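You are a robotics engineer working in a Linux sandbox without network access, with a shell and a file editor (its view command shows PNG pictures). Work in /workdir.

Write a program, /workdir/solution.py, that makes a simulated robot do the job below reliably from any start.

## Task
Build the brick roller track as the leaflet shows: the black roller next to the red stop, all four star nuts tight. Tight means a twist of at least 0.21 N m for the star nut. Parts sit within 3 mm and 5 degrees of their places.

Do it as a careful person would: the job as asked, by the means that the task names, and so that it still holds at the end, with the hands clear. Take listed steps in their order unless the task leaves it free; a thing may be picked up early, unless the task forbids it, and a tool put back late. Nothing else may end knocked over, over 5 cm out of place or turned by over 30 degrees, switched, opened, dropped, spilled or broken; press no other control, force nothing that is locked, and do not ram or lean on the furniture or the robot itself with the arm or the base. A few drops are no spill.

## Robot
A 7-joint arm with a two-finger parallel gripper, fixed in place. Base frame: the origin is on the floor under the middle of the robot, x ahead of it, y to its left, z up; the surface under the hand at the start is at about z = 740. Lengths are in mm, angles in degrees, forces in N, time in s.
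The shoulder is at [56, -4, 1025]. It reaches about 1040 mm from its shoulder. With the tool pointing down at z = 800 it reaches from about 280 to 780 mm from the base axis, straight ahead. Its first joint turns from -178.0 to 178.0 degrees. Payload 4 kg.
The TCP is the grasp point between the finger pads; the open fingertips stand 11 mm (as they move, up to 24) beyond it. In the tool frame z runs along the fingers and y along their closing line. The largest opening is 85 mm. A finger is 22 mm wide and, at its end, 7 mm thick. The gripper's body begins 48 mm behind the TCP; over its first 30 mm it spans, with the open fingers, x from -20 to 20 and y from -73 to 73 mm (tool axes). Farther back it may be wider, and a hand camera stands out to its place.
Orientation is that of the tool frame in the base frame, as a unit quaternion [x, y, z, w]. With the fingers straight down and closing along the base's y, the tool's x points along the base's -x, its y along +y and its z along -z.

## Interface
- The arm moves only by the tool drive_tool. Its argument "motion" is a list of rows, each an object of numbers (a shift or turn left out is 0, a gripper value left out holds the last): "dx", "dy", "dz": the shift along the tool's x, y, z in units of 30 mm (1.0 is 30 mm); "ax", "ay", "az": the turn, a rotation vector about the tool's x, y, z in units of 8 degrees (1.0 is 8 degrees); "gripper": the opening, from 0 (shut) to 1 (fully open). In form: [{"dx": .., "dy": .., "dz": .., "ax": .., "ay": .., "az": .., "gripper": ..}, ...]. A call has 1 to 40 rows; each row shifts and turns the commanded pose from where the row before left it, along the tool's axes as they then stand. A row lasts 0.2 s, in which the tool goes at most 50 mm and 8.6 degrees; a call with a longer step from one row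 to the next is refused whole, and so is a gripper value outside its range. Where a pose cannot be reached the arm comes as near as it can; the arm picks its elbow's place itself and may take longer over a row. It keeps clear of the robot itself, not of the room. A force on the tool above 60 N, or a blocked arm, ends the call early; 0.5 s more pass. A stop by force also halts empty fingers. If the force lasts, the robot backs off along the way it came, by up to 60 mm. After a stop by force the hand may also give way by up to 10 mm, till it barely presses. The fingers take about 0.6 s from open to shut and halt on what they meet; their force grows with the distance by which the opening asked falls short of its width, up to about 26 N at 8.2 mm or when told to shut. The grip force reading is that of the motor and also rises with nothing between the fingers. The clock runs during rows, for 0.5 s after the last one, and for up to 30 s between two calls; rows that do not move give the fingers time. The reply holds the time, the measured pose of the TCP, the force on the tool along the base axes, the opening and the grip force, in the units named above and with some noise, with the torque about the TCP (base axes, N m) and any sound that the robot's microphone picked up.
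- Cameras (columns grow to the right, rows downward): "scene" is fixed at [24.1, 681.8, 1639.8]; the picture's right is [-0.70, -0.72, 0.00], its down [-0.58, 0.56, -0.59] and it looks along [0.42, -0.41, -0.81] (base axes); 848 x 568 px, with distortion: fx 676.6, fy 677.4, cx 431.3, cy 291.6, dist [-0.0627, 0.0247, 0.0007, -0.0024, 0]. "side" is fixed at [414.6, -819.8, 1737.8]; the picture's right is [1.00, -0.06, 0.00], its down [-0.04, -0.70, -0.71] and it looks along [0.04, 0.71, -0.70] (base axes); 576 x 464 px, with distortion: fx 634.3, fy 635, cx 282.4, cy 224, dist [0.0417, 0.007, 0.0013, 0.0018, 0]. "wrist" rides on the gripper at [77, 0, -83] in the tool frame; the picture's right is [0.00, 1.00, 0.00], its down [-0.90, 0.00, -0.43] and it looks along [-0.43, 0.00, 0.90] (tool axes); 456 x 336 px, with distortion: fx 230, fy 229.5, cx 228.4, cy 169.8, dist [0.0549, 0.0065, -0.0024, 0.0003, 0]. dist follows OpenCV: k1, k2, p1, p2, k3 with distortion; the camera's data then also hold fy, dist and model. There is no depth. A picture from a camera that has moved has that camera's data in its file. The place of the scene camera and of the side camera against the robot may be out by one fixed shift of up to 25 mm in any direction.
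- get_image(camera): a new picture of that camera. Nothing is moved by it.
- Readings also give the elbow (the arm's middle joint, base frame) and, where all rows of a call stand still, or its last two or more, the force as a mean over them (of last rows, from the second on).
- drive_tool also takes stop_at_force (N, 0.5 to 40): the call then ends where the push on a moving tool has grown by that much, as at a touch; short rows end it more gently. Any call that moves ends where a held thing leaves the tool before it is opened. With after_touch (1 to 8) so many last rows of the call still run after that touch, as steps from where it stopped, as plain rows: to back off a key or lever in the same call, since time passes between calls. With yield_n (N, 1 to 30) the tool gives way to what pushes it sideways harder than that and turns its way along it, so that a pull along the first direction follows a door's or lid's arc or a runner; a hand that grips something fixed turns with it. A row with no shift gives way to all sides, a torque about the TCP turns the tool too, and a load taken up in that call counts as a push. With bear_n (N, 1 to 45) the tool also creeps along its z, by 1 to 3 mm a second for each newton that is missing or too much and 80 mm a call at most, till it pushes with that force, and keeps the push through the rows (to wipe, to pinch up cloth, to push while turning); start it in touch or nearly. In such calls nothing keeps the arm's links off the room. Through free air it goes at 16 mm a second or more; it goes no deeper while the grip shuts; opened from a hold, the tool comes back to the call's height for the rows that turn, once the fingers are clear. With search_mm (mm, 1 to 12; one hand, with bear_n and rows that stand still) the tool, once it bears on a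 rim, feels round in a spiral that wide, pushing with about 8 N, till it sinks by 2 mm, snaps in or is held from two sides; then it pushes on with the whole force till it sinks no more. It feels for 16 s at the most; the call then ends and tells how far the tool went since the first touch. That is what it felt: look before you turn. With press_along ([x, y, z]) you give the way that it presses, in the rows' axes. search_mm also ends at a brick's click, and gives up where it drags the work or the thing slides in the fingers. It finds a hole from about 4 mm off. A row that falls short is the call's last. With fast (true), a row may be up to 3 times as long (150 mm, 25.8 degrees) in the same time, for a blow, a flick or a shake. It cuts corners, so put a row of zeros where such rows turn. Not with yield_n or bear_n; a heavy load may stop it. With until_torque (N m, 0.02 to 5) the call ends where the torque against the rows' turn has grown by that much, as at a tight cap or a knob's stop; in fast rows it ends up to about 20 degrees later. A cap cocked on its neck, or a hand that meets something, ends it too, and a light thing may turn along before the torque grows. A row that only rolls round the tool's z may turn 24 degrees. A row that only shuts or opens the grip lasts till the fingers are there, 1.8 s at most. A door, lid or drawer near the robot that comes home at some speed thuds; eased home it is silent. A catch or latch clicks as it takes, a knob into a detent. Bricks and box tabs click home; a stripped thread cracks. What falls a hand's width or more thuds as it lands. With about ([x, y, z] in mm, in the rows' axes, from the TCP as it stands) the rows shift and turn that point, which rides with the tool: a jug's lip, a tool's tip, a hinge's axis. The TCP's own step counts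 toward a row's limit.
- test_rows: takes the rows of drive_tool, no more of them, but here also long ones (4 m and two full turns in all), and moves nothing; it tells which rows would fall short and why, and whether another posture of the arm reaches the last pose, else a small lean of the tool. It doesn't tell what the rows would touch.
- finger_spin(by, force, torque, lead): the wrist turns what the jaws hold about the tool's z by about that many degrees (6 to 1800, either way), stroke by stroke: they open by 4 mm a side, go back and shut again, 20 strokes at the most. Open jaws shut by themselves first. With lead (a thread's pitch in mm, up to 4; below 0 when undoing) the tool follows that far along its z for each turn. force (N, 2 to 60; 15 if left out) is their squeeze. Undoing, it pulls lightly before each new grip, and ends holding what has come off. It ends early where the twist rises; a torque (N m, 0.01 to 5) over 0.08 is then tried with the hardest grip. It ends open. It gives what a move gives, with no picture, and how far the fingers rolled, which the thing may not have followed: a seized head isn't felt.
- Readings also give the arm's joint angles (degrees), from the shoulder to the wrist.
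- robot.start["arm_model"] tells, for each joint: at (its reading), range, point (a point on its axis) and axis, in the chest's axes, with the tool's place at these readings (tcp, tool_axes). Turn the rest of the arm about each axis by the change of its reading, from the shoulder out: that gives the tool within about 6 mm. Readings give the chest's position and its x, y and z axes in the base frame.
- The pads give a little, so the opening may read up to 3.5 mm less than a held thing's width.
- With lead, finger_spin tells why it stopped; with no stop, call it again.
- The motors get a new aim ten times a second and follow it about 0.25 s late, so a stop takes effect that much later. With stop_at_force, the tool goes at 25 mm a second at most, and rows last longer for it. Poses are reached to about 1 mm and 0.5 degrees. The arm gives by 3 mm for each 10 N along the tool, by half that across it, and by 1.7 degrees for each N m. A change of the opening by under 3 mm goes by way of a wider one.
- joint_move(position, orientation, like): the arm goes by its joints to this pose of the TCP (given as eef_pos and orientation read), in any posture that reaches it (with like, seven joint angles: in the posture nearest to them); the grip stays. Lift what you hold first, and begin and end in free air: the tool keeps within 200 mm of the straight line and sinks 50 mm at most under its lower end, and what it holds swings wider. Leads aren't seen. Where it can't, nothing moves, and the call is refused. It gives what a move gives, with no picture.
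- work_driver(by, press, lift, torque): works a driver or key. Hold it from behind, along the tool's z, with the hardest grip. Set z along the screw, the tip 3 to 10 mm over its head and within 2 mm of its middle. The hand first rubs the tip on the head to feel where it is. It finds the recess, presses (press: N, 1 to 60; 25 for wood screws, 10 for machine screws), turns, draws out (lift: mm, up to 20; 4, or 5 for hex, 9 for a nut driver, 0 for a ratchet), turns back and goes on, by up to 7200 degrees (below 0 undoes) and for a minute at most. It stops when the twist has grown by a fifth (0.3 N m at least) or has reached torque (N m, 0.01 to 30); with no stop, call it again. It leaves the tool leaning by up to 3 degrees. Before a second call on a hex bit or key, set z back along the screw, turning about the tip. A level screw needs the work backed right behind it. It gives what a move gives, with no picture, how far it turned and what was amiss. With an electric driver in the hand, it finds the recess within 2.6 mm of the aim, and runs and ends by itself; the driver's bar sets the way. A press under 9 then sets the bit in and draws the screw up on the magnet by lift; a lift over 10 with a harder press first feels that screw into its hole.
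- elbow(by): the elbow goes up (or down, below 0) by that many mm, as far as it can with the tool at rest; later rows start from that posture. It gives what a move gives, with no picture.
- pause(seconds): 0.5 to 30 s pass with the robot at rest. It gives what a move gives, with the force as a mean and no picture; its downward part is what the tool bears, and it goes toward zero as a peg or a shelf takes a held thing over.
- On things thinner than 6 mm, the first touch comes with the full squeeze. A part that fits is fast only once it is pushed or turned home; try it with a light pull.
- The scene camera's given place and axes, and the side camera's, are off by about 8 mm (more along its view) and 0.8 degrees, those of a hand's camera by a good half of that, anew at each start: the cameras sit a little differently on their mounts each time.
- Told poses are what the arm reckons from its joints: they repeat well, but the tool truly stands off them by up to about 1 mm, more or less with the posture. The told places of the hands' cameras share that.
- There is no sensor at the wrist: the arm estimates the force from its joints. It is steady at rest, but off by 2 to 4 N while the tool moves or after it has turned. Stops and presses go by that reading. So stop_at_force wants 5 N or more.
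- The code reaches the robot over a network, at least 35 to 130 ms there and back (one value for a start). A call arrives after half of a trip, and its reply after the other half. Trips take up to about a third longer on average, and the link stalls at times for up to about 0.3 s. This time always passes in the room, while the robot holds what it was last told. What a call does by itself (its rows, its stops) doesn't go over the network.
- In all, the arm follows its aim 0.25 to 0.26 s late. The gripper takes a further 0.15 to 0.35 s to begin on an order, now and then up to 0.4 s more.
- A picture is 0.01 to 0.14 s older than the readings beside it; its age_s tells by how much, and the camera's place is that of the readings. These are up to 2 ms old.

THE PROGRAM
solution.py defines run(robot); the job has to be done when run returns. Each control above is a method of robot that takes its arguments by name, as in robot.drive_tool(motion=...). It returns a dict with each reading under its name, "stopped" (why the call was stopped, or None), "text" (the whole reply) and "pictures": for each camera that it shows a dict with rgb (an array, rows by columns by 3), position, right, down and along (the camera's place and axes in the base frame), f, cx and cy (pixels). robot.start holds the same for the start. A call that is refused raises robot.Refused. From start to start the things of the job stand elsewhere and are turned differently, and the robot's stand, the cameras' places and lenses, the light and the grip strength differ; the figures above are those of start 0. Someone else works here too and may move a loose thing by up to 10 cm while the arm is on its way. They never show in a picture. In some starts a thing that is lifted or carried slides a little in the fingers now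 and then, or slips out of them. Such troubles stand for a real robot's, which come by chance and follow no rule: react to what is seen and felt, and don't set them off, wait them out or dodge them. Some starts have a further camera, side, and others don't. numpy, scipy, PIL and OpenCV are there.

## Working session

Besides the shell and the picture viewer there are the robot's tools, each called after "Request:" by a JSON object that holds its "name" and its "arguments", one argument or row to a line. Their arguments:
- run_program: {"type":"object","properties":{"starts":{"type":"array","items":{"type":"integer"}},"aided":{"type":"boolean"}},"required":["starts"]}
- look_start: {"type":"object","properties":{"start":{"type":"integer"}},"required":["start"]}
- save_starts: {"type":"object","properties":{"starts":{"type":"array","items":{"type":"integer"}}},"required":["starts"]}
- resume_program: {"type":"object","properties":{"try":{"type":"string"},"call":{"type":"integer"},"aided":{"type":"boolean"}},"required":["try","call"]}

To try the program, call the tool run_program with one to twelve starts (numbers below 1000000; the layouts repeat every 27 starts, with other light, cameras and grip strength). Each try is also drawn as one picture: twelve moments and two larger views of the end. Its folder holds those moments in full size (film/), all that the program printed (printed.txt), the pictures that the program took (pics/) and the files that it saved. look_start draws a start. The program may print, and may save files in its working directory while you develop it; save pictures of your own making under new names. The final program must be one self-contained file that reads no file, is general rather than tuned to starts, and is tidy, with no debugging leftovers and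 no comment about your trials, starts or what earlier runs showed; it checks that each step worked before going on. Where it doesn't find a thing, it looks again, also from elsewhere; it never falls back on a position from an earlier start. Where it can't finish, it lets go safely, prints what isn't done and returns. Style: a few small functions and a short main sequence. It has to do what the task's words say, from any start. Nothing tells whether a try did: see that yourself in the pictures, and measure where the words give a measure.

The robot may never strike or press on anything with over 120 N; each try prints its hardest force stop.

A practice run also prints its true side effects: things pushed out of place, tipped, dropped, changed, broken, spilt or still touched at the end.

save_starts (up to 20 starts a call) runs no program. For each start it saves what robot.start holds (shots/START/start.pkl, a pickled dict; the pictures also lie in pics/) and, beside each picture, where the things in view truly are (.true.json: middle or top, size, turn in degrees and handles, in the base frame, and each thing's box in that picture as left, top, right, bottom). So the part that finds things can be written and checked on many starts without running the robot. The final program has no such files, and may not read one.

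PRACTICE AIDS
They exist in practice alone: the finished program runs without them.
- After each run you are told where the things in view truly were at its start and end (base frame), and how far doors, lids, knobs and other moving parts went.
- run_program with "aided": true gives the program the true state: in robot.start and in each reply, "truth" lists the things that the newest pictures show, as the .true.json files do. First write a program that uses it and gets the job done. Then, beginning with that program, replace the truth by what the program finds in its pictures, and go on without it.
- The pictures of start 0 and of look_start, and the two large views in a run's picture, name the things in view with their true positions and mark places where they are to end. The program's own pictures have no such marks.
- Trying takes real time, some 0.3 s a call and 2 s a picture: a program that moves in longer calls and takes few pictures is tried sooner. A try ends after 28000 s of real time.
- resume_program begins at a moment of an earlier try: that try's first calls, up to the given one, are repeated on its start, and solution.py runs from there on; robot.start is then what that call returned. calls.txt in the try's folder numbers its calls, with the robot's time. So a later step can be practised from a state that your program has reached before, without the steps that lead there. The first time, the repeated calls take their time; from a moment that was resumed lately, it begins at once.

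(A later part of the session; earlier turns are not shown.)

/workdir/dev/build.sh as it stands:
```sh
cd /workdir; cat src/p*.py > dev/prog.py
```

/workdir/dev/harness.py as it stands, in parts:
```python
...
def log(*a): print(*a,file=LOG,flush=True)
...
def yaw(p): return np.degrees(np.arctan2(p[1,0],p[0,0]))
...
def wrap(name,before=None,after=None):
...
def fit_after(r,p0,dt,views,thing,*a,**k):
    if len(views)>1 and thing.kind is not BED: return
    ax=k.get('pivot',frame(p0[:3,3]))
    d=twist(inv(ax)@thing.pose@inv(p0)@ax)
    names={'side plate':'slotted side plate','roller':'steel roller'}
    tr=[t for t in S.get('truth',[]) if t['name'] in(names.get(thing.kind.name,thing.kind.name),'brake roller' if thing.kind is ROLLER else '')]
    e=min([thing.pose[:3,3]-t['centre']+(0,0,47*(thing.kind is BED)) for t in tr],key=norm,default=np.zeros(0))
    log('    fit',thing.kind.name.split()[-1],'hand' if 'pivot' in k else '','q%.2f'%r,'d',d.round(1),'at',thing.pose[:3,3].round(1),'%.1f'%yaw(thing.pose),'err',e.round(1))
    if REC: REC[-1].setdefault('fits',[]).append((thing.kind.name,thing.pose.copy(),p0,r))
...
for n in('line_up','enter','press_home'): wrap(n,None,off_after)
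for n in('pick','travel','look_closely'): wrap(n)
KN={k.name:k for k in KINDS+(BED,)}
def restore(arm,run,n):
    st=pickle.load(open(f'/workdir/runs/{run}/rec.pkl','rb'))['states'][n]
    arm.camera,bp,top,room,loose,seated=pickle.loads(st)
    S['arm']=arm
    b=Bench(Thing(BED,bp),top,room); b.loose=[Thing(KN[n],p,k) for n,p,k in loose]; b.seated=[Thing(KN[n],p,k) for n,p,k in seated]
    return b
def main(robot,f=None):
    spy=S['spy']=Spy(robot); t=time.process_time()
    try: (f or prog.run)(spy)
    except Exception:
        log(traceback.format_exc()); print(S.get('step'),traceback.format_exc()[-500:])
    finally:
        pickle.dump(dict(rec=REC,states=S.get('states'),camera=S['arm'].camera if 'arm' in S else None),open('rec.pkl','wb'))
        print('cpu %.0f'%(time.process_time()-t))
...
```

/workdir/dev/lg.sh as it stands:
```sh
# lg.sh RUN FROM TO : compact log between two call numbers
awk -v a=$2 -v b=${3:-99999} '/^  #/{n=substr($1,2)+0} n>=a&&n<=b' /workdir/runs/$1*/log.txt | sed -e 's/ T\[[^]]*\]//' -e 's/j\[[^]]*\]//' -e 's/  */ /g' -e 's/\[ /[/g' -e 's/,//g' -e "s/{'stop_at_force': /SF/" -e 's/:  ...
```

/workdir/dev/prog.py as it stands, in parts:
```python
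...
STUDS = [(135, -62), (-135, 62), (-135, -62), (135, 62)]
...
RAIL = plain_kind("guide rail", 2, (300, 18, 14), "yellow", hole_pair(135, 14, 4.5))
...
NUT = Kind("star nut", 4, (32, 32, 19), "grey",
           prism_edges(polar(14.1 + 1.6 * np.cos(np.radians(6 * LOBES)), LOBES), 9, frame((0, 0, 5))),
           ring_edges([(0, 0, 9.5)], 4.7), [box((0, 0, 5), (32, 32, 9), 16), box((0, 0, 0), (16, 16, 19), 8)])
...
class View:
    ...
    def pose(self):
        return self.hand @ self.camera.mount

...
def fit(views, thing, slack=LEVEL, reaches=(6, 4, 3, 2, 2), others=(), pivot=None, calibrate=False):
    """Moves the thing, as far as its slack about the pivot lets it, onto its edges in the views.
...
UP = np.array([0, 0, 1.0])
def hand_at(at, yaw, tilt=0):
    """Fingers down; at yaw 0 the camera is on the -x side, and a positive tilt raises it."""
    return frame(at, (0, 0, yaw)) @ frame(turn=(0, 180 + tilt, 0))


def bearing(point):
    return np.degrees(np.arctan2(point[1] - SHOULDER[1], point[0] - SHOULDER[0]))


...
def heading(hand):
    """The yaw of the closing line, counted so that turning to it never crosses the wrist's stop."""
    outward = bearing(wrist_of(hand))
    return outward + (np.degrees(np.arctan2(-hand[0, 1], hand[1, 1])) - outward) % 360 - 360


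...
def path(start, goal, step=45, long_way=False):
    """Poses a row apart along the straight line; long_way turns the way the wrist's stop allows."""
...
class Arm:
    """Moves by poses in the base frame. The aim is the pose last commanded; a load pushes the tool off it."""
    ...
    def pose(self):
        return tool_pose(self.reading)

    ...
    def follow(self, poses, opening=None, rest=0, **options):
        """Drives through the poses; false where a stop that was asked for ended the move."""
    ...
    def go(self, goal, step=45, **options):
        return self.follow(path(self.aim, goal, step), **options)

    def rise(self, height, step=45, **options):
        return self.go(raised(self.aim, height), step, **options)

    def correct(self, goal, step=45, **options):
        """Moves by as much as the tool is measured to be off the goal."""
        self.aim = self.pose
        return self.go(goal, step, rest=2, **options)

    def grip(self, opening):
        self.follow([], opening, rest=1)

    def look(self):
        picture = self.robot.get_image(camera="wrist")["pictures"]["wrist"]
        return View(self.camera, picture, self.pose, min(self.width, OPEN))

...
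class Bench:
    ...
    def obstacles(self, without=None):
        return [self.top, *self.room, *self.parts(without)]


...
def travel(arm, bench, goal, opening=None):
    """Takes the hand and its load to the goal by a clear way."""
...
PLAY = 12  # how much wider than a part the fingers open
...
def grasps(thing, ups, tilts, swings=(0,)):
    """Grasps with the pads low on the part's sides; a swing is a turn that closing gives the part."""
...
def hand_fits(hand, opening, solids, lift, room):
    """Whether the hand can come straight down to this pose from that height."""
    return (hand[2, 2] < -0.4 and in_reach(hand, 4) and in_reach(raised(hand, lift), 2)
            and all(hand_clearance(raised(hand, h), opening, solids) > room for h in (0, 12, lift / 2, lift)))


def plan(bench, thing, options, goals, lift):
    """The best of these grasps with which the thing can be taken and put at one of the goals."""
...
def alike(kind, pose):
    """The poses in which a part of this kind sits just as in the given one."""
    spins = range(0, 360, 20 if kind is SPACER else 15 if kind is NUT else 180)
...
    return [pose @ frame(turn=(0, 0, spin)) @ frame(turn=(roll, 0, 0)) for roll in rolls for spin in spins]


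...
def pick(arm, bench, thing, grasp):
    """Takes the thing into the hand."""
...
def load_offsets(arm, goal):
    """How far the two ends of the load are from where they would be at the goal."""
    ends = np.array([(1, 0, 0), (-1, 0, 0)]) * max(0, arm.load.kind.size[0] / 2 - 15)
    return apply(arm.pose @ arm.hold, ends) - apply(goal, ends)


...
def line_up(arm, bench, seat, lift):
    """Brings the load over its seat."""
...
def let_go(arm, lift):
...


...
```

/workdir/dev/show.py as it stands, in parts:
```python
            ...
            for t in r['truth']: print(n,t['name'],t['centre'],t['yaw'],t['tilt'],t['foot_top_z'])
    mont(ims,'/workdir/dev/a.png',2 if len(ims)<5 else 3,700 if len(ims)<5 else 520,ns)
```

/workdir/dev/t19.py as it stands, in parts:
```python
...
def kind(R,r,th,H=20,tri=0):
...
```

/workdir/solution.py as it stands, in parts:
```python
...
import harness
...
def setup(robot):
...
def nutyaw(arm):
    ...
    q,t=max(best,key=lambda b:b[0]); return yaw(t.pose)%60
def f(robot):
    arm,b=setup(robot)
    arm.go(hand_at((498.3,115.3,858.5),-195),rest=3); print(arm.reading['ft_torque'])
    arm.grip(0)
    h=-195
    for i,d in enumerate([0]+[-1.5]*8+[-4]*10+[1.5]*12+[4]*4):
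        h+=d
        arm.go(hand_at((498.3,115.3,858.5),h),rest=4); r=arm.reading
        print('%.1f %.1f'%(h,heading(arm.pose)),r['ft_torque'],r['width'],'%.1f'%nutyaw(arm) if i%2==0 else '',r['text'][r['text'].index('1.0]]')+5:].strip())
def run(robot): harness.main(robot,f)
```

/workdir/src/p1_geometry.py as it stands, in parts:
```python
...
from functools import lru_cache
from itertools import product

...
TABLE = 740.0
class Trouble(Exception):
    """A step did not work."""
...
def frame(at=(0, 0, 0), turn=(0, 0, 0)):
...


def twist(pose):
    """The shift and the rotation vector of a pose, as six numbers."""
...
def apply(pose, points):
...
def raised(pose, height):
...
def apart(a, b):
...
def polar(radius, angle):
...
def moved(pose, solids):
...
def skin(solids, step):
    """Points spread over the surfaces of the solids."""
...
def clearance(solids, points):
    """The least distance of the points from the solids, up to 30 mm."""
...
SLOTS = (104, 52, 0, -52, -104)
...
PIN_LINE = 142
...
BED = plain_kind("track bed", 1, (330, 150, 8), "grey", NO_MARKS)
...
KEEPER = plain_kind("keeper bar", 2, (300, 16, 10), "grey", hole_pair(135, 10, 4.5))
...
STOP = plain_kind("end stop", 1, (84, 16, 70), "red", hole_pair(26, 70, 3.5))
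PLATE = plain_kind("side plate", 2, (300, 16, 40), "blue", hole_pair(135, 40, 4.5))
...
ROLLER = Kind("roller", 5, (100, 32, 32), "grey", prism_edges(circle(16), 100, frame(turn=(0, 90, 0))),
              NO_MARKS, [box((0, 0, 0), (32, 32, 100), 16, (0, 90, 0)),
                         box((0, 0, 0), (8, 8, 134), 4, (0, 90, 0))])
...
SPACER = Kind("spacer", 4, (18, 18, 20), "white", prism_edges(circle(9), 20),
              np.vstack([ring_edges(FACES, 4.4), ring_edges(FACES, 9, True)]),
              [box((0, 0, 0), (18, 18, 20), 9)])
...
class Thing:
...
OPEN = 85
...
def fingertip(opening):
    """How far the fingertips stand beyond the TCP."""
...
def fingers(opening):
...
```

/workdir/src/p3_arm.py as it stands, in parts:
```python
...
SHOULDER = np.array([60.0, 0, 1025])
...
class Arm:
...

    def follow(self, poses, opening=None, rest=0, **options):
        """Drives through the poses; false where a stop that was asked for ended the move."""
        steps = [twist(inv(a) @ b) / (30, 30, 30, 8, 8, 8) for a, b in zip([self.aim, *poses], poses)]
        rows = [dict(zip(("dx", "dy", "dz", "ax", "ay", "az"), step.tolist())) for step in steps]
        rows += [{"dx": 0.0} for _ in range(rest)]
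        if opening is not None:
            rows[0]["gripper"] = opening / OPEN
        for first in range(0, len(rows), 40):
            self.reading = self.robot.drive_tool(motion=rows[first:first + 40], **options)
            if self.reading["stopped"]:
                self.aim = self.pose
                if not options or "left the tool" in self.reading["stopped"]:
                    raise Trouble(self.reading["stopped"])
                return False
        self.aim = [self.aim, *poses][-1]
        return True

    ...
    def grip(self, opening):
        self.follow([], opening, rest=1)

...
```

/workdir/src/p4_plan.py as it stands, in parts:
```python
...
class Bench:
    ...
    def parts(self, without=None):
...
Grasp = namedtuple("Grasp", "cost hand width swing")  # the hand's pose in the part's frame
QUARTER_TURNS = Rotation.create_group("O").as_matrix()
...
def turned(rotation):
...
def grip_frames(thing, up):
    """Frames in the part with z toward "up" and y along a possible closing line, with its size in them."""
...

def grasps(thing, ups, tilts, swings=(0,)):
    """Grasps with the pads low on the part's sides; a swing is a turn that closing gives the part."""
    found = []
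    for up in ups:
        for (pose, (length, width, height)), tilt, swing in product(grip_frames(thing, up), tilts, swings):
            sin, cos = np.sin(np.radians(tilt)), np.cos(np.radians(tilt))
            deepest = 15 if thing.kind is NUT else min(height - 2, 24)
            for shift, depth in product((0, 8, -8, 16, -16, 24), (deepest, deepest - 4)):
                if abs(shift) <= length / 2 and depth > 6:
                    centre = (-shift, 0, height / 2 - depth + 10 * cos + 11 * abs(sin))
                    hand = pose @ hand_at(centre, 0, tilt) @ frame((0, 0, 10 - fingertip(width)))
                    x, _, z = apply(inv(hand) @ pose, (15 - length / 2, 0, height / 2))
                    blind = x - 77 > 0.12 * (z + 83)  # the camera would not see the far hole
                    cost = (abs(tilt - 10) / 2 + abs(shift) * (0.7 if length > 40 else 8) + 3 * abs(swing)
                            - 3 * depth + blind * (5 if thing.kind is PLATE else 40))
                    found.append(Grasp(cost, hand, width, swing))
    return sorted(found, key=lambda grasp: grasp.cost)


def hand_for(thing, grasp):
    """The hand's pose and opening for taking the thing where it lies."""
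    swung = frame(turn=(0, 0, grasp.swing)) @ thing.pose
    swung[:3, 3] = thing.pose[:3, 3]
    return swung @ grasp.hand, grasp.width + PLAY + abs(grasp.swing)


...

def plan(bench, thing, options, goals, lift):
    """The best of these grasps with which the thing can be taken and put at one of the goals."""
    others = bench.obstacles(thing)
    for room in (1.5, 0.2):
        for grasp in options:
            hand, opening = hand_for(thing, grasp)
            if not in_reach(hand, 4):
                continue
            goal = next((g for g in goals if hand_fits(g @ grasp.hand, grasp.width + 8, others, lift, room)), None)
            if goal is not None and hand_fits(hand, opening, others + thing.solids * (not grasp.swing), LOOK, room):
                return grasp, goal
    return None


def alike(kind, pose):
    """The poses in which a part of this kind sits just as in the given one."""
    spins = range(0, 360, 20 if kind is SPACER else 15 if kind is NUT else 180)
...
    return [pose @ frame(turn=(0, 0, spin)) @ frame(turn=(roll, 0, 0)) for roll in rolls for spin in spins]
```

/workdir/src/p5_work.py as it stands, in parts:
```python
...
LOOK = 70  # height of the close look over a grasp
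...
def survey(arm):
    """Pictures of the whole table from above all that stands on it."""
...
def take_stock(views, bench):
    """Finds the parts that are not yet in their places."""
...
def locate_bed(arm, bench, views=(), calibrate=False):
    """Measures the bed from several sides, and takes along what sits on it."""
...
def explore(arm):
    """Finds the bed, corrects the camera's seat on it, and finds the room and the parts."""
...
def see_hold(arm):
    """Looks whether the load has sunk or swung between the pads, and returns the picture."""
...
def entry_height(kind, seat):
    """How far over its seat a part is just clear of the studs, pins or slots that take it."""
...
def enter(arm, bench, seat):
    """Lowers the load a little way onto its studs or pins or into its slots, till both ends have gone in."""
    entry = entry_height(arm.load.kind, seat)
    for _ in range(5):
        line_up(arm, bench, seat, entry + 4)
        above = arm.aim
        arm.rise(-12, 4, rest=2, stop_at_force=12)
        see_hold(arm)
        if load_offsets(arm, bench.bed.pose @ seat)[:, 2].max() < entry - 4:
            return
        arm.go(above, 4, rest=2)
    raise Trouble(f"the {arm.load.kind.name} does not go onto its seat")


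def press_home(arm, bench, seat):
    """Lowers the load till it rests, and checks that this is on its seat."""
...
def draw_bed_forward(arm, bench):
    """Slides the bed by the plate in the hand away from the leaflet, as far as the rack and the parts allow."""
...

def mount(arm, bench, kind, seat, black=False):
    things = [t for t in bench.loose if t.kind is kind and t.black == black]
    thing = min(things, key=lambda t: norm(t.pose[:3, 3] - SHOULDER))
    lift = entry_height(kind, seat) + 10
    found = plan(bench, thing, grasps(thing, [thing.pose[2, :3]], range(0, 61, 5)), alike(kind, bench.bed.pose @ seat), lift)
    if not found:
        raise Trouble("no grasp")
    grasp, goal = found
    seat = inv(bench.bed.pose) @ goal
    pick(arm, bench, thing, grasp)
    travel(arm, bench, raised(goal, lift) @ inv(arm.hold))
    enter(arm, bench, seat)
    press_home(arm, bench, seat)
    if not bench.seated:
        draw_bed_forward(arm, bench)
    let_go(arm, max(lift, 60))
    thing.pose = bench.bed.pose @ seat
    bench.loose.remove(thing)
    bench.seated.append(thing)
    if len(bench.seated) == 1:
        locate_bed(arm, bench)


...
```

Request:
{"name": "resume_program", "arguments": {
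  "try": "022_start0",
  "call": 383
}}

```text
start 0: the program ran to its end; ended at 791 s after 56 calls; force stops 0; side effects: track nut is still touched; picture: runs/023_start0/film.png
truly, at the start (base frame, mm): track bed middle [578.0, 250.0, 791.0], turned -90.0 degrees; slotted side plate middle [518.0, 489.0, 760.0], turned -1.0 degrees; keeper bar middle [545.0, 537.0, 745.0], turned -2.0 degrees; guide rail middle [519.0, 590.0, 747.0], turned 0.0 degrees; slotted side plate middle [494.0, 35.0, 760.0], turned -2.0 degrees; keeper bar middle [491.0, -34.0, 745.0], turned -3.0 degrees; guide rail middle [541.0, -90.0, 747.0], turned -3.0 degrees; steel roller middle [405.0, 251.0, 759.0], turned -90.0 degrees; steel roller middle [405.0, 199.0, 759.0], turned -90.0 degrees; steel roller middle [405.0, 147.0, 759.0], turned -90.0 degrees; steel roller middle [405.0, 354.0, 759.0], turned -90.0 degrees; brake roller middle [405.0, 303.0, 759.0], turned -90.0 degrees; end stop middle [438.0, 91.0, 775.0], turned -101.0 degrees; spacer middle [719.0, 633.0, 750.0], turned -98.0 degrees; spacer middle [334.0, 89.0, 750.0], turned 170.0 degrees; spacer middle [435.0, 660.0, 750.0], turned 53.0 degrees
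truly, at the end (base frame, mm): track bed middle [561.0, 250.0, 791.0], turned -91.0 degrees; slotted side plate middle [624.0, 249.0, 768.0], turned 89.0 degrees; keeper bar middle [624.0, 250.0, 793.0], turned 89.0 degrees; guide rail middle [624.0, 249.0, 825.0], turned 89.0 degrees; slotted side plate middle [500.0, 251.0, 768.0], turned 89.0 degrees; keeper bar middle [500.0, 251.0, 793.0], turned 89.0 degrees; guide rail middle [500.0, 251.0, 825.0], turned 90.0 degrees; steel roller middle [564.0, 302.0, 778.0], turned -91.0 degrees; steel roller middle [562.0, 251.0, 778.0], turned -91.0 degrees; steel roller middle [562.0, 198.0, 778.0], turned -91.0 degrees; steel roller middle [564.0, 354.0, 778.0], turned -91.0 degrees; brake roller middle [562.0, 146.0, 778.0], turned 89.0 degrees; end stop middle [561.0, 108.0, 783.0], turned -91.0 degrees; spacer middle [623.0, 114.0, 808.0], turned -129.0 degrees; spacer middle [498.0, 116.0, 808.0], turned 81.0 degrees; spacer middle [501.0, 385.0, 808.0], turned -38.0 degrees
[0.58, -0.14, -0.01]
-195.0 -194.8 [0.68, 0.0, -0.14] 30.0 0.0 
-196.5 -196.1 [0.72, 0.18, 0.09] 30.0  
-198.0 -197.6 [0.5, -0.04, 0.02] 30.0 57.8 
-199.5 -199.0 [0.92, 0.13, 0.05] 30.0  
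-201.0 -200.6 [0.65, -0.14, 0.21] 30.0 56.2 
-202.5 -202.3 [0.93, -0.36, -0.05] 30.0  
-204.0 -203.4 [0.76, -0.41, -0.02] 30.0 52.4 
-205.5 -205.2 [0.48, -0.27, 0.17] 30.0  
-207.0 -206.6 [0.64, -0.56, 0.27] 30.0 53.4 
-211.0 -210.6 [0.17, -0.13, 0.21] 30.4  
-215.0 -214.7 [0.01, -0.12, 0.2] 30.4 46.6 
-219.0 -218.7 [-0.3, -0.16, 0.09] 30.8  
-223.0 -222.6 [-0.13, -0.18, -0.02] 30.8 47.2 
-227.0 -226.8 [0.19, -0.53, -0.06] 30.8  
-231.0 -230.7 [0.3, -0.39, -0.08] 30.4 46.0 
-235.0 -234.8 [0.59, -0.45, -0.17] 30.0  
-239.0 -238.6 [0.38, -0.09, 0.19] 30.0 47.9 
-243.0 -242.4 [0.4, 0.25, 0.44] 30.4  
-247.0 -246.4 [0.24, -0.11, 0.24] 30.4 46.6 
-245.5 -245.5 [-0.06, 0.09, 0.02] 30.4  
-244.0 -243.8 [0.11, -0.04, 0.02] 30.4 48.6 
-242.5 -242.4 [0.43, -0.29, -0.07] 30.4  
-241.0 -240.9 [0.29, -0.02, -0.07] 30.0 47.9 
-239.5 -239.6 [0.12, -0.01, 0.0] 30.0  
-238.0 -238.2 [0.31, -0.64, -0.21] 30.0 47.1 
-236.5 -236.8 [0.28, -0.34, -0.1] 30.0  
-235.0 -235.4 [0.3, -0.57, -0.31] 30.0 50.6 
-233.5 -233.7 [0.38, -0.38, -0.37] 30.0  
-232.0 -232.3 [0.13, -0.09, -0.03] 30.0 53.9 
-230.5 -230.8 [-0.03, -0.17, -0.19] 30.0  
-229.0 -229.3 [0.23, 0.22, -0.12] 30.0 53.6 
-225.0 -225.2 [0.38, -0.06, -0.25] 30.0  
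-221.0 -221.2 [0.77, 0.02, -0.34] 30.0 0.3 
-217.0 -217.2 [0.26, 0.12, -0.13] 30.0  
-213.0 -213.0 [0.48, -0.13, -0.15] 30.0 9.9 
cpu 1
```

```bash
cd /workdir; python3 - <<'EOF'
s=open('solution.py').read()
a=s.index('def f(robot)')
s=s[:a]+'''def f(robot):
    arm,b=setup(robot)
    print(nutyaw(arm))
    for tq in (0.3,0.4,0.5,0.7,1.0,1.5):
        arm.reading=r=robot.finger_spin(by=60,lead=1.25,force=60,torque=tq); arm.aim=arm.pose
        print(tq,r['eef_pos'],'%.1f'%heading(arm.pose),'%.1f'%nutyaw(arm),r['text'][r['text'].index('1.0]]')+5:].strip().replace('\\n','; '))
        arm.go(hand_at((498.3,115.3,858.5),-195),rest=3)
    h=-195
    for tq in (0.2,0.3,0.4,0.5,0.7,1.0):
        arm.grip(0)
        arm.go(hand_at((498.3,115.3,858.5),-260),until_torque=tq); r=arm.reading
        print(tq,'%.1f'%heading(arm.pose),r['ft_torque'],r['width'],'%.1f'%nutyaw(arm),r['text'][r['text'].index('1.0]]')+5:].strip())
        arm.grip(42); arm.go(hand_at((498.3,115.3,858.5),-195),rest=3)
def run(robot): harness.main(robot,f)
'''
open('solution.py','w').write(s)
EOF
```

```text
(no output)
```

Request:
{"name": "resume_program", "arguments": {
  "try": "022_start0",
  "call": 383
}}

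```text
start 0: the program ran to its end; ended at 847 s after 50 calls; force stops 0; side effects: none; picture: runs/024_start0/film.png
truly, at the start (base frame, mm): track bed middle [578.0, 250.0, 791.0], turned -90.0 degrees; slotted side plate middle [518.0, 489.0, 760.0], turned -1.0 degrees; keeper bar middle [545.0, 537.0, 745.0], turned -2.0 degrees; guide rail middle [519.0, 590.0, 747.0], turned 0.0 degrees; slotted side plate middle [494.0, 35.0, 760.0], turned -2.0 degrees; keeper bar middle [491.0, -34.0, 745.0], turned -3.0 degrees; guide rail middle [541.0, -90.0, 747.0], turned -3.0 degrees; steel roller middle [405.0, 251.0, 759.0], turned -90.0 degrees; steel roller middle [405.0, 199.0, 759.0], turned -90.0 degrees; steel roller middle [405.0, 147.0, 759.0], turned -90.0 degrees; steel roller middle [405.0, 354.0, 759.0], turned -90.0 degrees; brake roller middle [405.0, 303.0, 759.0], turned -90.0 degrees; end stop middle [438.0, 91.0, 775.0], turned -101.0 degrees; spacer middle [719.0, 633.0, 750.0], turned -98.0 degrees; spacer middle [334.0, 89.0, 750.0], turned 170.0 degrees; spacer middle [435.0, 660.0, 750.0], turned 53.0 degrees
truly, at the end (base frame, mm): track bed middle [561.0, 250.0, 791.0], turned -91.0 degrees; slotted side plate middle [624.0, 249.0, 768.0], turned 89.0 degrees; keeper bar middle [624.0, 250.0, 793.0], turned 89.0 degrees; guide rail middle [624.0, 249.0, 825.0], turned 89.0 degrees; slotted side plate middle [500.0, 251.0, 768.0], turned 89.0 degrees; keeper bar middle [500.0, 251.0, 793.0], turned 89.0 degrees; guide rail middle [500.0, 251.0, 825.0], turned 89.0 degrees; steel roller middle [564.0, 302.0, 778.0], turned -91.0 degrees; steel roller middle [562.0, 251.0, 778.0], turned -91.0 degrees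; steel roller middle [562.0, 198.0, 778.0], turned -91.0 degrees; steel roller middle [564.0, 354.0, 778.0], turned -91.0 degrees; brake roller middle [562.0, 146.0, 778.0], turned 89.0 degrees; end stop middle [561.0, 108.0, 783.0], turned -91.0 degrees; spacer middle [623.0, 114.0, 808.0], turned -129.0 degrees; spacer middle [498.0, 116.0, 808.0], turned 81.0 degrees; spacer middle [502.0, 385.0, 808.0], turned -38.0 degrees
58.01866443246492
0.3 [497.6, 115.5, 858.1] -199.3 55.9 fingers rolled: 1.0; strokes: 2; stopped: the twist at the wrist rose to the torque asked for
0.4 [498.3, 115.1, 858.7] -201.3 54.1 fingers rolled: 1.0; strokes: 2; stopped: the twist at the wrist rose to the torque asked for
0.5 [498.0, 115.4, 858.7] -255.2 46.8 fingers rolled: 60.0; strokes: 1
0.7 [498.1, 114.4, 858.6] -254.7 47.3 fingers rolled: 60.0; strokes: 1
1.0 [498.5, 114.2, 858.6] -255.2 47.0 fingers rolled: 60.0; strokes: 1
1.5 [498.3, 115.1, 858.1] -254.6 48.5 fingers rolled: 60.0; strokes: 1
0.2 -197.4 [-0.6, 0.18, -0.18] 30.8 47.4 stopped in row 2: the torque grew by the amount asked; the commanded pose is now the measured one
0.3 -224.7 [0.01, 0.11, -0.24] 30.8 45.9 stopped in row 6: the torque grew by the amount asked; the commanded pose is now the measured one
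0.4 -258.9 [-0.12, 0.29, 0.09] 30.8 49.4 
0.5 -244.1 [0.05, 0.14, 0.04] 30.4 48.8 stopped in row 8: the torque grew by the amount asked; the commanded pose is now the measured one
0.7 -259.0 [-0.03, -0.09, 0.28] 30.8 43.1 
1.0 -259.3 [-0.01, -0.17, 0.21] 30.8 38.0 
cpu 1
```

```bash
cd /workdir; cat > src/p6_nuts.py <<'EOF'

# ------------------------------------------------------------------ the star nuts

PITCH = 1.25
STROKE = 90  # a lobe and a half, so that a picture tells whether the nut turned along
NUT_SEAT = 97.5
THREAD = 7  # how far over its seat a nut rests on the thread's start


def stroke_poses(bench, nut):
    """The hand's poses from the start to the end of a stroke round the nut's stud."""
    others = bench.obstacles(nut)
    for tilt, aside in product(range(10, 51, 5), (0, 15, -15)):
        hand = grasps(nut, [UP], [tilt])[0].hand
        first = bearing(nut.pose[:3, 3]) - 180 + aside + STROKE / 2
        poses = [frame(nut.pose[:3, 3], (0, 0, first - heading(hand) % 360 - angle)) @ hand
                 for angle in np.linspace(0, STROKE, 13)]
        if all(hand_fits(pose, NUT.size[1] + PLAY, others, 40, 2) for pose in poses[::3]):
            return poses
    raise Trouble("the hand cannot turn a nut on that stud")


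def stroke(arm, poses, height):
    """Turns the nut on by one stroke from this height over its seat and swings back; returns the new height."""
    heights = np.maximum(height - np.linspace(0, PITCH * STROKE / 360, len(poses)), 0)
    arm.grip(0)
    arm.follow([raised(pose, h) for pose, h in zip(poses, heights)])
    arm.grip(NUT.size[1] + PLAY)
    arm.follow([raised(pose, heights[-1]) for pose in poses[::-1]])
    return heights[-1]


def see_nut(arm, seat, height):
    """The height over its seat and the turn of the nut between the open fingers."""
    view = arm.look()
    tries = [Thing(NUT, seat @ frame((0, 0, height), (0, 0, yaw))) for yaw in (0, 15, 30, 45)]
    nut = max(tries, key=lambda t: fit([view], t, (0.2, 0.2, 3, 0, 0, 10), (5, 4, 3, 2, 2)))
    return twist(inv(seat) @ nut.pose)[[2, 5]]
EOF
cat > solution.py <<'EOF'
import sys; sys.path.insert(0,'/workdir/dev')
import harness
from harness import *
def setup(robot):
    arm=Arm.__new__(Arm); arm.robot=robot; arm.reading=robot.pause(seconds=0.5); arm.aim=arm.pose; arm.load=None
    b=restore(arm,'018_start0',331)
    r=[t for t in b.loose if t.kind is RAIL][0]; b.loose.remove(r); r.pose=b.bed.pose@frame((0,62,81)); b.seated.append(r)
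    for t in b.loose: t.pose[2,3]=749.5
    return arm,b
def f(robot):
    arm,b=setup(robot)
    for (x,y),tilt in zip(STUDS[:2],(30,10)):
        nut=min(b.loose,key=lambda t:norm(t.pose[:2,3]))
        seat=frame((x,y,97.5+7))
        g,goal=plan(b,nut,grasps(nut,[UP],range(10,61,5)),alike(NUT,b.bed.pose@seat),14)
        seat=inv(b.bed.pose)@goal
        pick(arm,b,nut,g)
        travel(arm,b,raised(goal,14)@inv(arm.hold))
        line_up(arm,b,seat,8)
        arm.rise(-9.5,4,rest=3); log(load_offsets(arm,goal)[0])
        let_go(arm,40); arm.look()
        nut.pose=S0=b.bed.pose@frame((x,y,97.5)); b.loose.remove(nut); b.seated.append(nut)
        hand=grasps(nut,[UP],[tilt])[0].hand
        first = bearing(nut.pose[:3, 3]) - 180 + 45
        poses = [frame(nut.pose[:3, 3], (0, 0, first - yaw(hand)-180 - angle)) @ hand for angle in np.linspace(0, STROKE, 13)]
        log([heading(p) for p in poses[::6]])
        travel(arm,b,raised(poses[0],40),44); arm.correct(raised(poses[0],7),15)
        h=7
        for i in range(29):
            if i%4==0 or i>21: print(i,'%.1f'%h,see_nut(arm,S0,h).round(1),end='; ')
            h=stroke(arm,poses,h)
        print()
        if tilt==30:
            arm.rise(30); arm.go(hand_at(S0[:3,3]+(0,0,47),-190)); arm.rise(-30,rest=2)
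            for tq in (0.25,0.35):
                arm.reading=r=robot.finger_spin(by=30,force=60,torque=tq); arm.aim=arm.pose
                print(tq,r['text'][r['text'].index('1.0]]')+5:].strip().replace('\n','; '))
        arm.rise(50)
def run(robot): harness.main(robot,f)
EOF
sh dev/build.sh
```

```text
(no output)
```

Request:
{"name": "resume_program", "arguments": {
  "try": "018_start0",
  "call": 349
}}

```text
start 0: the program ran to its end; ended at 717 s after 103 calls; force stops 0; side effects: track guide is still touched; track nut is still touched; picture: runs/025_start0/film.png
truly, at the start (base frame, mm): track bed middle [578.0, 250.0, 791.0], turned -90.0 degrees; slotted side plate middle [518.0, 489.0, 760.0], turned -1.0 degrees; keeper bar middle [545.0, 537.0, 745.0], turned -2.0 degrees; guide rail middle [519.0, 590.0, 747.0], turned 0.0 degrees; slotted side plate middle [494.0, 35.0, 760.0], turned -2.0 degrees; keeper bar middle [491.0, -34.0, 745.0], turned -3.0 degrees; guide rail middle [541.0, -90.0, 747.0], turned -3.0 degrees; steel roller middle [405.0, 251.0, 759.0], turned -90.0 degrees; steel roller middle [405.0, 199.0, 759.0], turned -90.0 degrees; steel roller middle [405.0, 147.0, 759.0], turned -90.0 degrees; steel roller middle [405.0, 354.0, 759.0], turned -90.0 degrees; brake roller middle [405.0, 303.0, 759.0], turned -90.0 degrees; end stop middle [438.0, 91.0, 775.0], turned -101.0 degrees; spacer middle [719.0, 633.0, 750.0], turned -98.0 degrees; spacer middle [334.0, 89.0, 750.0], turned 170.0 degrees; spacer middle [435.0, 660.0, 750.0], turned 53.0 degrees
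truly, at the end (base frame, mm): track bed middle [564.0, 249.0, 791.0], turned -90.0 degrees; slotted side plate middle [626.0, 250.0, 768.0], turned 90.0 degrees; keeper bar middle [626.0, 250.0, 793.0], turned 90.0 degrees; guide rail middle [625.0, 250.0, 825.0], turned 90.0 degrees; slotted side plate middle [502.0, 249.0, 768.0], turned 90.0 degrees; keeper bar middle [502.0, 249.0, 793.0], turned 90.0 degrees; guide rail middle [502.0, 248.0, 825.0], turned 90.0 degrees; steel roller middle [565.0, 302.0, 778.0], turned -90.0 degrees; steel roller middle [564.0, 250.0, 778.0], turned -90.0 degrees; steel roller middle [565.0, 197.0, 778.0], turned -90.0 degrees; steel roller middle [565.0, 353.0, 778.0], turned -90.0 degrees; brake roller middle [565.0, 145.0, 778.0], turned 90.0 degrees; end stop middle [565.0, 108.0, 783.0], turned -90.0 degrees; spacer middle [627.0, 114.0, 808.0], turned -128.0 degrees; spacer middle [502.0, 114.0, 808.0], turned 83.0 degrees; spacer middle [501.0, 383.0, 808.0], turned -42.0 degrees
0 7.0 [ 8.  62.4]; 4 5.8 [4.9 1.6]; 8 4.5 [4.5 6.3]; 12 3.2 [ 2.4 26.4]; 16 2.0 [ 3.8 46.8]; None or prog.run)(spy)
         ~~~~~~~~~~~~~~~^^^^^
  File "solution.py", line 31, in f
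    h=stroke(arm,poses,h)
  File "/workdir/dev/prog.py", line 1020, in stroke
    arm.follow([raised(pose, h) for pose, h in zip(poses, heights)])
    ~~~~~~~~~~^^^^^^^^^^^^^^^^^^^^^^^^^^^^^^^^^^^^^^^^^^^^^^^^^^^^^^
  File "/workdir/dev/prog.py", line 569, in follow
    raise Trouble(self.reading["stopped"])
prog.Trouble: stopped in row 13: the held thing left the tool; the commanded pose is now the measured one

cpu 1
```

```bash
cd /workdir; sh dev/lg.sh 025 0 45 | grep -v "fit nut q"
```

```text
 #1 pause t495 [623.5 238.6 905.3] F[-0.3 -2.1 -0.4] w26.0 {'seconds': 0.5} 
 plan 0.0s star nut [539.58 -182.76 749.5 ] cost -45 tilt 10/10 swing 0 head -328/-91 hold [-1.09 0. 19.28]
 #2 38 t504 [540.3 -182.1 839.4] F[-0.4 1.0 -0.9] w43.9 
 #4 3 t505 [541.6 -181.5 798.6] F[-1.5 -0.7 0.3] w43.9 
 #6 4 t507 [541.8 -180.8 769.2] F[1.6 0.1 -0.3] w43.9 SF12} 
 #8 1 t509 [541.9 -180.8 769.5] F[1.3 -0.1 -0.2] w31.2 
 #9 5 t510 [542.5 -180.7 808.8] F[1.0 0.0 -0.9] w31.2 
 fit nut hand q0.91 d [-0. 0.5 0.2 0. -0.2 -0. ] at [540.1 -181.5 789. ] 31.3 err []
 #11 35 t518 [498.4 113.6 883.9] F[0.5 0.2 -2.6] w31.2 
 fit nut hand q0.80 d [0. 0.3 0.3 -0. 0.3 0. ] at [498.7 116.1 864.2] -90.2 err []
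 fit bed q0.00 d [0. 0. 0. 0. 0. -0.] at [561.3 250.1 744. ] -90.5 err []
 #13 3 t520 [497.9 113.4 876.6] F[0.3 -0.4 -0.6] w31.2 
 off [[-0.0 0.0 8.1] [-0.0 0.0 8.1]] defl [-0.1 0.1 0.1]
 #14 6 t521 [497.9 112.8 868.6] F[0.2 -1.7 4.0] w30.8 
[-0.07 -0.61 0.09]
 #15 1 t522 [497.9 112.7 868.6] F[1.1 -0.7 1.3] w30.8 
 #16 1 t523 [497.8 112.8 868.6] F[0.8 -0.2 0.7] w38.7 
 #17 3 t524 [497.7 113.1 908.9] F[1.7 0.8 -0.6] w38.7 
[np.float64(-120.20391284587666) np.float64(-165.20391284587657) np.float64(-210.2039128458766)]
 #19 9 t527 [495.1 110.0 902.0] F[-0.3 -0.5 -0.5] w43.9 
 #20 5 t528 [494.1 110.1 868.2] F[1.7 0.8 0.5] w43.9 
 #22 1 t530 [494.7 109.5 868.5] F[2.1 0.9 0.4] w30.8 
 #23 13 t534 [492.2 118.9 867.9] F[4.2 -2.4 0.8] w30.8 
 #24 1 t536 [492.2 118.9 867.9] F[1.3 -1.0 -1.0] w43.9 
 #25 13 t539 [493.4 110.1 867.1] F[0.5 0.7 -0.6] w43.9 
 #26 1 t540 [494.6 109.4 867.2] F[2.5 -1.2 0.3] w30.8 
 #27 13 t543 [492.1 118.8 866.9] F[6.2 -0.9 0.4] w30.8 
 #28 1 t545 [492.0 118.8 866.9] F[1.3 0.9 -2.1] w43.9 
 #29 13 t548 [492.7 109.9 865.8] F[2.5 -1.9 0.4] w43.9 
 #30 1 t550 [494.1 109.0 866.6] F[4.1 -2.5 -0.6] w30.8 
 #31 13 t553 [491.6 119.6 866.1] F[5.8 0.7 -0.4] w30.8 
 #32 1 t555 [491.6 119.6 866.0] F[1.7 1.2 -1.6] w43.9 
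 #33 13 t558 [492.4 109.5 864.9] F[0.7 -0.6 0.4] w43.9 
 #34 1 t560 [493.9 108.4 865.0] F[2.8 -2.0 0.8] w30.8 
 #35 13 t563 [490.9 119.4 864.8] F[5.7 -0.1 1.5] w30.8 
 #36 1 t565 [490.8 119.4 864.6] F[1.3 0.0 0.1] w43.9 
 #37 13 t568 [491.5 109.9 864.3] F[1.9 -2.3 -0.1] w43.9 
 #39 1 t569 [493.9 108.3 864.6] F[3.3 -2.6 0.9] w30.8 
 #40 13 t572 [490.9 119.5 864.0] F[5.1 -1.0 -3.2] w30.8 
 #41 1 t574 [490.9 119.6 864.0] F[1.1 -0.8 -3.6] w43.9 
 #42 13 t577 [490.6 109.7 863.2] F[0.8 1.1 -2.1] w43.9 
 #43 1 t579 [493.4 107.7 863.9] F[0.9 -1.1 2.0] w30.8 
 #44 13 t582 [490.2 119.8 863.5] F[5.9 1.8 -0.1] w30.8 
 #45 1 t584 [490.2 119.8 863.4] F[0.0 1.2 -1.5] w43.9 
```

```bash
cd /workdir; python3 - <<'EOF'
p='src/p3_arm.py'; s=open(p).read()
a=s.index('    def follow('); b=s.index('        for first in range(0, len(rows), 40):')
s=s[:a]+'''    def follow(self, moves, opening=None, rest=0, **options):
        """Drives through poses and openings of the fingers; false where a stop that was asked for ended it."""
        rows = []
        for move in moves:
            if np.isscalar(move):
                rows.append({"gripper": min(move / OPEN, 1.0)})
            else:
                step = twist(inv(self.aim) @ move) / (30, 30, 30, 8, 8, 8)
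                rows.append(dict(zip(("dx", "dy", "dz", "ax", "ay", "az"), step.tolist())))
                self.aim = move
        rows += [{"dx": 0.0} for _ in range(rest)]
        if opening is not None:
            rows[0]["gripper"] = min(opening / OPEN, 1.0)
'''+s[b:]
s=s.replace("        self.aim = [self.aim, *poses][-1]\n","")
s=s.replace("self.follow([], opening, rest=1)","self.follow([opening])")
open(p,'w').write(s)

p='src/p4_plan.py'; s=open(p).read()
a=s.index('def plan(')
s=s[:a]+'''def plan(bench, thing, options, goals, lift):
    """The best of these grasps with which the thing can be taken and put at one of the goals, and that goal."""
    others = bench.obstacles(thing)
    for room, grasp in product((1.5, 0.2), options):
        hand, opening = hand_for(thing, grasp)
        if hand_fits(hand, opening, others + thing.solids * (not grasp.swing), LOOK, room):
            for goal in goals:
                if hand_fits(goal @ grasp.hand, grasp.width + 8, others, lift, room):
                    return grasp, goal
    return None


def alike(kind, pose):
    """The poses in which a part of this kind sits just as in the given one."""
    spins = range(0, 360, 20 if kind in (SPACER, NUT) else 180)
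    rolls = (0, 10, -10, 20, -20, 30, -30) if kind is ROLLER else (0,) if kind in (PLATE, NUT) else (0, 180)
    return [pose @ frame(turn=(0, 0, spin)) @ frame(turn=(roll, 0, 0)) for roll in rolls for spin in spins]


def upright_grasps(thing, swings=(0,)):
    """The grasps with which the thing can be set down the right way up."""
    flipped = thing.pose[2, 2] < -0.5 and thing.kind not in (PLATE, NUT)
    return grasps(thing, -UP if flipped else UP, range(0, 66, 5), swings)


def free_places(bench, thing, ups):
    """Poses for the thing on the bare table, with one of these of its axes up; near and roomy ones first."""
    others, points = bench.room + bench.parts(thing), skin(thing.kind.solids, 20)
    found = []
    for up, radius, angle, yaw in product(ups, range(360, 700, 60), range(-65, 76, 10), range(15, 360, 30)):
        lie = turned(next(r for r in QUARTER_TURNS if r[2] @ up > 0.9))
        at = (*(SHOULDER[:2] + polar(radius, angle)), TABLE + np.abs(up) @ thing.kind.size / 2)
        pose = frame(at, (0, 0, angle + yaw)) @ lie
        placed = apply(pose, points)
        if (np.abs(placed - bench.top.pose[:3, 3]) < bench.top.half - 25)[:, :2].all():
            room = clearance(others, placed)
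            if room > 12:
                found.append((abs(radius - 520) / 10 - room, pose))
    return [pose for _, pose in sorted(found, key=lambda entry: entry[0])]


def better_place(bench, thing):
    """A grasp and a place on the table from where the thing is easier to take.

    A part that lies on its side or upside down is stood on its end, from where it can be taken upright.
    """
    up, onward = thing.pose[2, :3], upright_grasps(thing)
    if abs(up[1]) > 0.7 or up[2] < -0.7 and thing.kind in (PLATE, NUT):
        options, ups = grasps(thing, up, (45, 50, 40, 55, 35)), [np.array([side, 0, 0]) for side in (1, -1)]
    else:
        options, ups = upright_grasps(thing, (0, 8, -8, 16, -16, 24, -24)), [-UP if up[2] < -0.5 else UP]
        onward = onward[:12]
    others = bench.obstacles(thing)
    places = (pose for pose in free_places(bench, thing, ups) if any(
        hand_fits(pose @ g.hand, g.width + PLAY, others + moved(pose, thing.kind.solids), LOOK, 1.5) for g in onward))
    found = plan(bench, thing, options, list(islice(places, 60)), 30)
    if not found:
        raise Trouble(f"the {thing.kind.name} cannot be taken where it lies")
    return found
'''
a=s.index('def grasps('); b=s.index('def hand_for(')
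s=s[:a]+'''def grasps(thing, up, tilts, swings=(0,)):
    """Grasps from the side "up", with the pads low on the part; a swing is a turn that closing gives it."""
    found = []
    for (pose, (length, width, height)), tilt in product(grip_frames(thing, up), tilts):
        sin, cos = np.sin(np.radians(tilt)), np.cos(np.radians(tilt))
        deepest = 15 if thing.kind is NUT else min(height - 2, 24)
        for shift, depth in product((0, 8, -8, 16, -16, 24) if length > 40 else (0, 4), (deepest, deepest - 4)):
            centre = (-shift, 0, height / 2 - depth + 10 * cos + 11 * sin)
            hand = pose @ hand_at(centre, 0, tilt) @ frame((0, 0, 10 - fingertip(width)))
            x, _, z = apply(inv(hand) @ pose, (15 - length / 2, 0, height / 2))
            blind = x - 77 > 0.12 * (z + 83)  # the camera would not see the far hole
            cost = (abs(tilt - 10) / 2 + abs(shift) * (0.7 if length > 40 else 8) - 3 * depth
                    + blind * (5 if thing.kind is PLATE else 40))
            found += [Grasp(cost + 3 * abs(swing), hand, width, swing) for swing in swings if depth > 6]
    return sorted(found, key=lambda grasp: grasp.cost)


'''+s[b:]
open(p,'w').write(s)
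p='src/p1_geometry.py'; s=open(p).read()
s=s.replace("from itertools import product","from itertools import islice, product")
open(p,'w').write(s)

p='src/p5_work.py'; s=open(p).read()
s=s.replace('''        arm.rise(-12, 4, rest=2, stop_at_force=12)
        see_hold(arm)
        if load_offsets(arm, bench.bed.pose @ seat)[:, 2].max() < entry - 4:''','''        arm.rise(-4 - min(8, entry + 1), 4, rest=2, stop_at_force=12)
        see_hold(arm)
        if load_offsets(arm, bench.bed.pose @ seat)[:, 2].max() < entry - min(4, entry / 2):''')
a=s.index('def mount(')
s=s[:a]+'''def set_down(arm, bench, place):
    """Puts the load on the table."""
    thing = arm.load
    travel(arm, bench, raised(place, 25) @ inv(arm.hold))
    see_hold(arm)
    arm.correct(raised(place, 8) @ inv(arm.hold), 15)
    arm.rise(-10, 4, rest=2, stop_at_force=10)
    thing.pose = frame(load_offsets(arm, place).mean(0) * (1, 1, 0)) @ place
    let_go(arm, 60)


def fetch(arm, bench, kind, black, seat):
    """Takes up a part so that it can go onto the seat, and returns the seat as it will sit on it."""
    things = sorted((t for t in bench.loose if t.kind is kind and t.black == black),
                    key=lambda t: apart(t.pose, frame(SHOULDER)))
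    if not things:
        raise Trouble(f"no {kind.name} was found")
    for _ in range(4):
        for thing in things:
            found = plan(bench, thing, upright_grasps(thing), alike(kind, bench.bed.pose @ seat),
                         entry_height(kind, seat) + 10)
            if found:
                pick(arm, bench, thing, found[0])
                return inv(bench.bed.pose) @ found[1]
        grasp, place = better_place(bench, things[0])
        pick(arm, bench, things[0], grasp)
        set_down(arm, bench, place)
    raise Trouble(f"the {kind.name} cannot be brought to its seat")


def mount(arm, bench, kind, seat, black=False):
    """Puts a part of this kind onto the seat, which is a pose in the bed's frame."""
    seat = fetch(arm, bench, kind, black, seat)
    thing, lift = arm.load, entry_height(kind, seat) + 10
    travel(arm, bench, raised(bench.bed.pose @ seat, lift) @ inv(arm.hold))
    enter(arm, bench, seat)
    press_home(arm, bench, seat)
    if not bench.seated:
        draw_bed_forward(arm, bench)
    thing.pose = bench.bed.pose @ seat
    bench.loose.remove(thing)
    bench.seated.append(thing)
    let_go(arm, max(lift, 60))
'''
open(p,'w').write(s)
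EOF
cat > src/p6_nuts.py <<'EOF'

# ------------------------------------------------------------------ the star nuts

PITCH = 1.25
STROKE = 90  # a lobe and a half, so that a picture tells whether the nut turned along
NUT_SEAT = 97.5
THREAD = 7  # how far over its seat a nut rests on the thread's start


def stroke_poses(bench, nut, seat):
    """The hand's poses from the start to the end of a stroke, for a nut that is down on its seat."""
    others, at = bench.obstacles(nut), seat[:3, 3]
    for tilt, aside in product(range(10, 51, 5), (0, 15, -15)):
        hand = grasps(nut, UP, [tilt])[0].hand
        first = bearing(at) + aside + STROKE / 2 - np.degrees(np.arctan2(hand[1, 0], hand[0, 0]))
        poses = [frame(at, (0, 0, first - angle)) @ hand for angle in np.linspace(0, STROKE, 13)]
        if all(hand_fits(pose, NUT.size[1] + PLAY, others, 40, 2) for pose in poses[::3]):
            return poses
    raise Trouble("the hand cannot turn a nut on its stud")


def stroke(arm, poses, height):
    """Turns the nut on from this height over its seat, with the hardest grip, and swings back open."""
    heights = np.maximum(height - np.linspace(0, PITCH * STROKE / 360, len(poses)), 0)
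    turn = [raised(pose, h) for pose, h in zip(poses, heights)]
    arm.aim = arm.pose
    arm.follow([turn[0], 0, *turn[1:]])
    if abs(arm.width - NUT.size[1]) > 4:
        raise Trouble("the star nut is not between the fingers")
    arm.follow([NUT.size[1] + PLAY, *turn[-2::-1]])
    return heights[-1]


def see_nut(arm, seat, height):
    """The height over its seat and the turn of the nut under the open fingers."""
    view = arm.look()
    tries = [Thing(NUT, seat @ frame((0, 0, height), (0, 0, yaw))) for yaw in (0, 15, 30, 45)]
    scores = [fit([view], nut, (0.2, 0.2, 3, 0, 0, 10), (5, 4, 3, 2, 2)) for nut in tries]
    if max(scores) < 0.25:
        raise Trouble("the star nut is not on its stud")
    return twist(inv(seat) @ tries[np.argmax(scores)].pose)[[2, 5]]


def tighten(arm, bench, stud):
    """Turns the nut on this stud till it is down on the rail and the fingers slip round it."""
    seat = bench.bed.pose @ frame((*stud, NUT_SEAT))
    nut = min(bench.seated, key=lambda part: apart(part.pose, seat) + 99 * (part.kind is not NUT))
    poses = stroke_poses(bench, nut, seat)
    travel(arm, bench, raised(poses[0], 40), NUT.size[1] + PLAY)
    height, turn = np.clip(see_nut(arm, seat, THREAD / 2)[0], 0, THREAD), np.nan
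    if not arm.correct(raised(poses[0], height), 15, stop_at_force=12):
        raise Trouble("the fingers met something over the star nut")
    for _ in range(45):
        height = stroke(arm, poses, height)
        if height < PITCH / 4:
            before, (left, turn) = turn, see_nut(arm, seat, 0)
            if abs((turn - before + 30) % 60 - 30) < 10 and left < THREAD / 2:
                nut.pose = seat
                arm.rise(40, rest=2)
                return
    raise Trouble("the star nut does not come tight")
EOF
cat > src/p7_main.py <<'EOF'

# ------------------------------------------------------------------ the job

def steps():
    """The leaflet's steps, each as its name, its function and what that takes."""
    sides = (("front", -62), ("rear", 62))
    yield from ((f"{name} side plate", mount, PLATE, frame((0, y, 24))) for name, y in sides[:1])
    yield "finding the moved bed", locate_bed
    yield from ((f"{name} side plate", mount, PLATE, frame((0, y, 24))) for name, y in sides[1:])
    yield "end stop", mount, STOP, frame((PIN_LINE, 0, 39), (0, 0, 90))
    for number, x in enumerate(SLOTS, 1):
        yield f"roller {number}", mount, ROLLER, frame((x, 0, 34), (0, 0, 90)), number == 1
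    yield from ((f"{name} keeper bar", mount, KEEPER, frame((0, y, 49))) for name, y in sides)
    yield from ((f"spacer {number}", mount, SPACER, frame((*stud, 64))) for number, stud in enumerate(STUDS, 1))
    yield from ((f"{name} guide rail", mount, RAIL, frame((0, y, 81))) for name, y in sides)
    for number, stud in enumerate(STUDS, 1):
        yield f"star nut {number}", mount, NUT, frame((*stud, NUT_SEAT + THREAD))
        yield f"tightening star nut {number}", tighten, stud


def free_hand(arm, bench):
    """Puts down what the hand holds and lifts the hand off the work."""
    if arm.load and arm.width > 5:
        thing, others = arm.load, bench.obstacles(arm.load)
        arm.rise(30, 10, rest=2, stop_at_force=20)
        up = max(np.vstack([np.eye(3), -np.eye(3)]), key=lambda axis: axis @ (arm.pose @ arm.hold)[2, :3])
        for place in free_places(bench, thing, [up]):
            if hand_fits(place @ inv(arm.hold), arm.width + 8, others, 30, 1):
                return set_down(arm, bench, place)
    let_go(arm, 60)


def persist(arm, bench, step, *arguments):
    """Does the step; after trouble it frees the hand, looks at everything anew and tries again."""
    for attempt in range(6):
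        try:
            if attempt:
                free_hand(arm, bench)
                look_again(arm, bench)
            return step(arm, bench, *arguments)
        except Trouble as trouble:
            print("trouble:", trouble)
    raise Trouble("too many tries")


def look_again(arm, bench):
    views = survey(arm)
    locate_bed(arm, bench, views)
    take_stock(views, bench)


def run(robot):
    arm, todo = Arm(robot), list(steps())
    try:
        bench = explore(arm)
        while todo:
            persist(arm, bench, *todo[0][1:])
            todo.pop(0)
        arm.rise(100)
    except Trouble as trouble:
        print(f"Stopped ({trouble}). Not done:", ", ".join(step[0] for step in todo))
EOF
sh dev/build.sh; cd dev; python3 -c "import harness"; rm -f log.txt
cat > ../solution.py <<'EOF'
import sys; sys.path.insert(0,'/workdir/dev')
import harness
from harness import *
def setup(robot):
    arm=Arm.__new__(Arm); arm.robot=robot; arm.reading=robot.pause(seconds=0.5); arm.aim=arm.pose; arm.load=None
    b=restore(arm,'018_start0',331)
    r=[t for t in b.loose if t.kind is RAIL][0]; b.loose.remove(r); r.pose=b.bed.pose@frame((0,62,81)); b.seated.append(r)
    for t in b.loose: t.pose[2,3]=749.5
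    return arm,b
def f(robot):
    arm,b=setup(robot)
    g0=prog.grasps
    for stud,tilt in zip(STUDS[::2],(30,10)):
        mount(arm,b,NUT,frame((*stud,104.5)))
        prog.grasps=lambda t,u,ts: g0(t,u,[tilt])
        tighten(arm,b,stud)
        prog.grasps=g0
        S0=b.bed.pose@frame((*stud,97.5))
        arm.go(hand_at(S0[:3,3]+(0,0,47),-190)); arm.correct(hand_at(S0[:3,3]+(0,0,17),-190))
        for tq in (0.25,0.35,0.45):
            arm.reading=r=robot.finger_spin(by=20,force=60,torque=tq); arm.aim=arm.pose
            print(tq,r['text'][r['text'].index('1.0]]')+5:].strip().replace('\n','; '),see_nut(arm,S0,0))
        arm.rise(50)
def run(robot): harness.main(robot,f)
EOF
python3 - <<'EOF'
p='/workdir/dev/harness.py'; s=open(p).read()
s=s.replace("    if len(views)>1 and thing.kind is not BED: return\n","    if len(views)>1 and thing.kind is not BED or S.get('mute'): return\n")
s=s.replace("for n in('pick','travel','look_closely'): wrap(n)","""for n in('pick','travel','look_closely','tighten','fetch','set_down','free_hand'): wrap(n)
def nut_before(*a): S['mute']=1
def nut_after(r,*a): S['mute']=0; log('    nut',r.round(1))
wrap('see_nut',nut_before,nut_after)""")
open(p,'w').write(s)
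EOF
```

```text
(no output)
```

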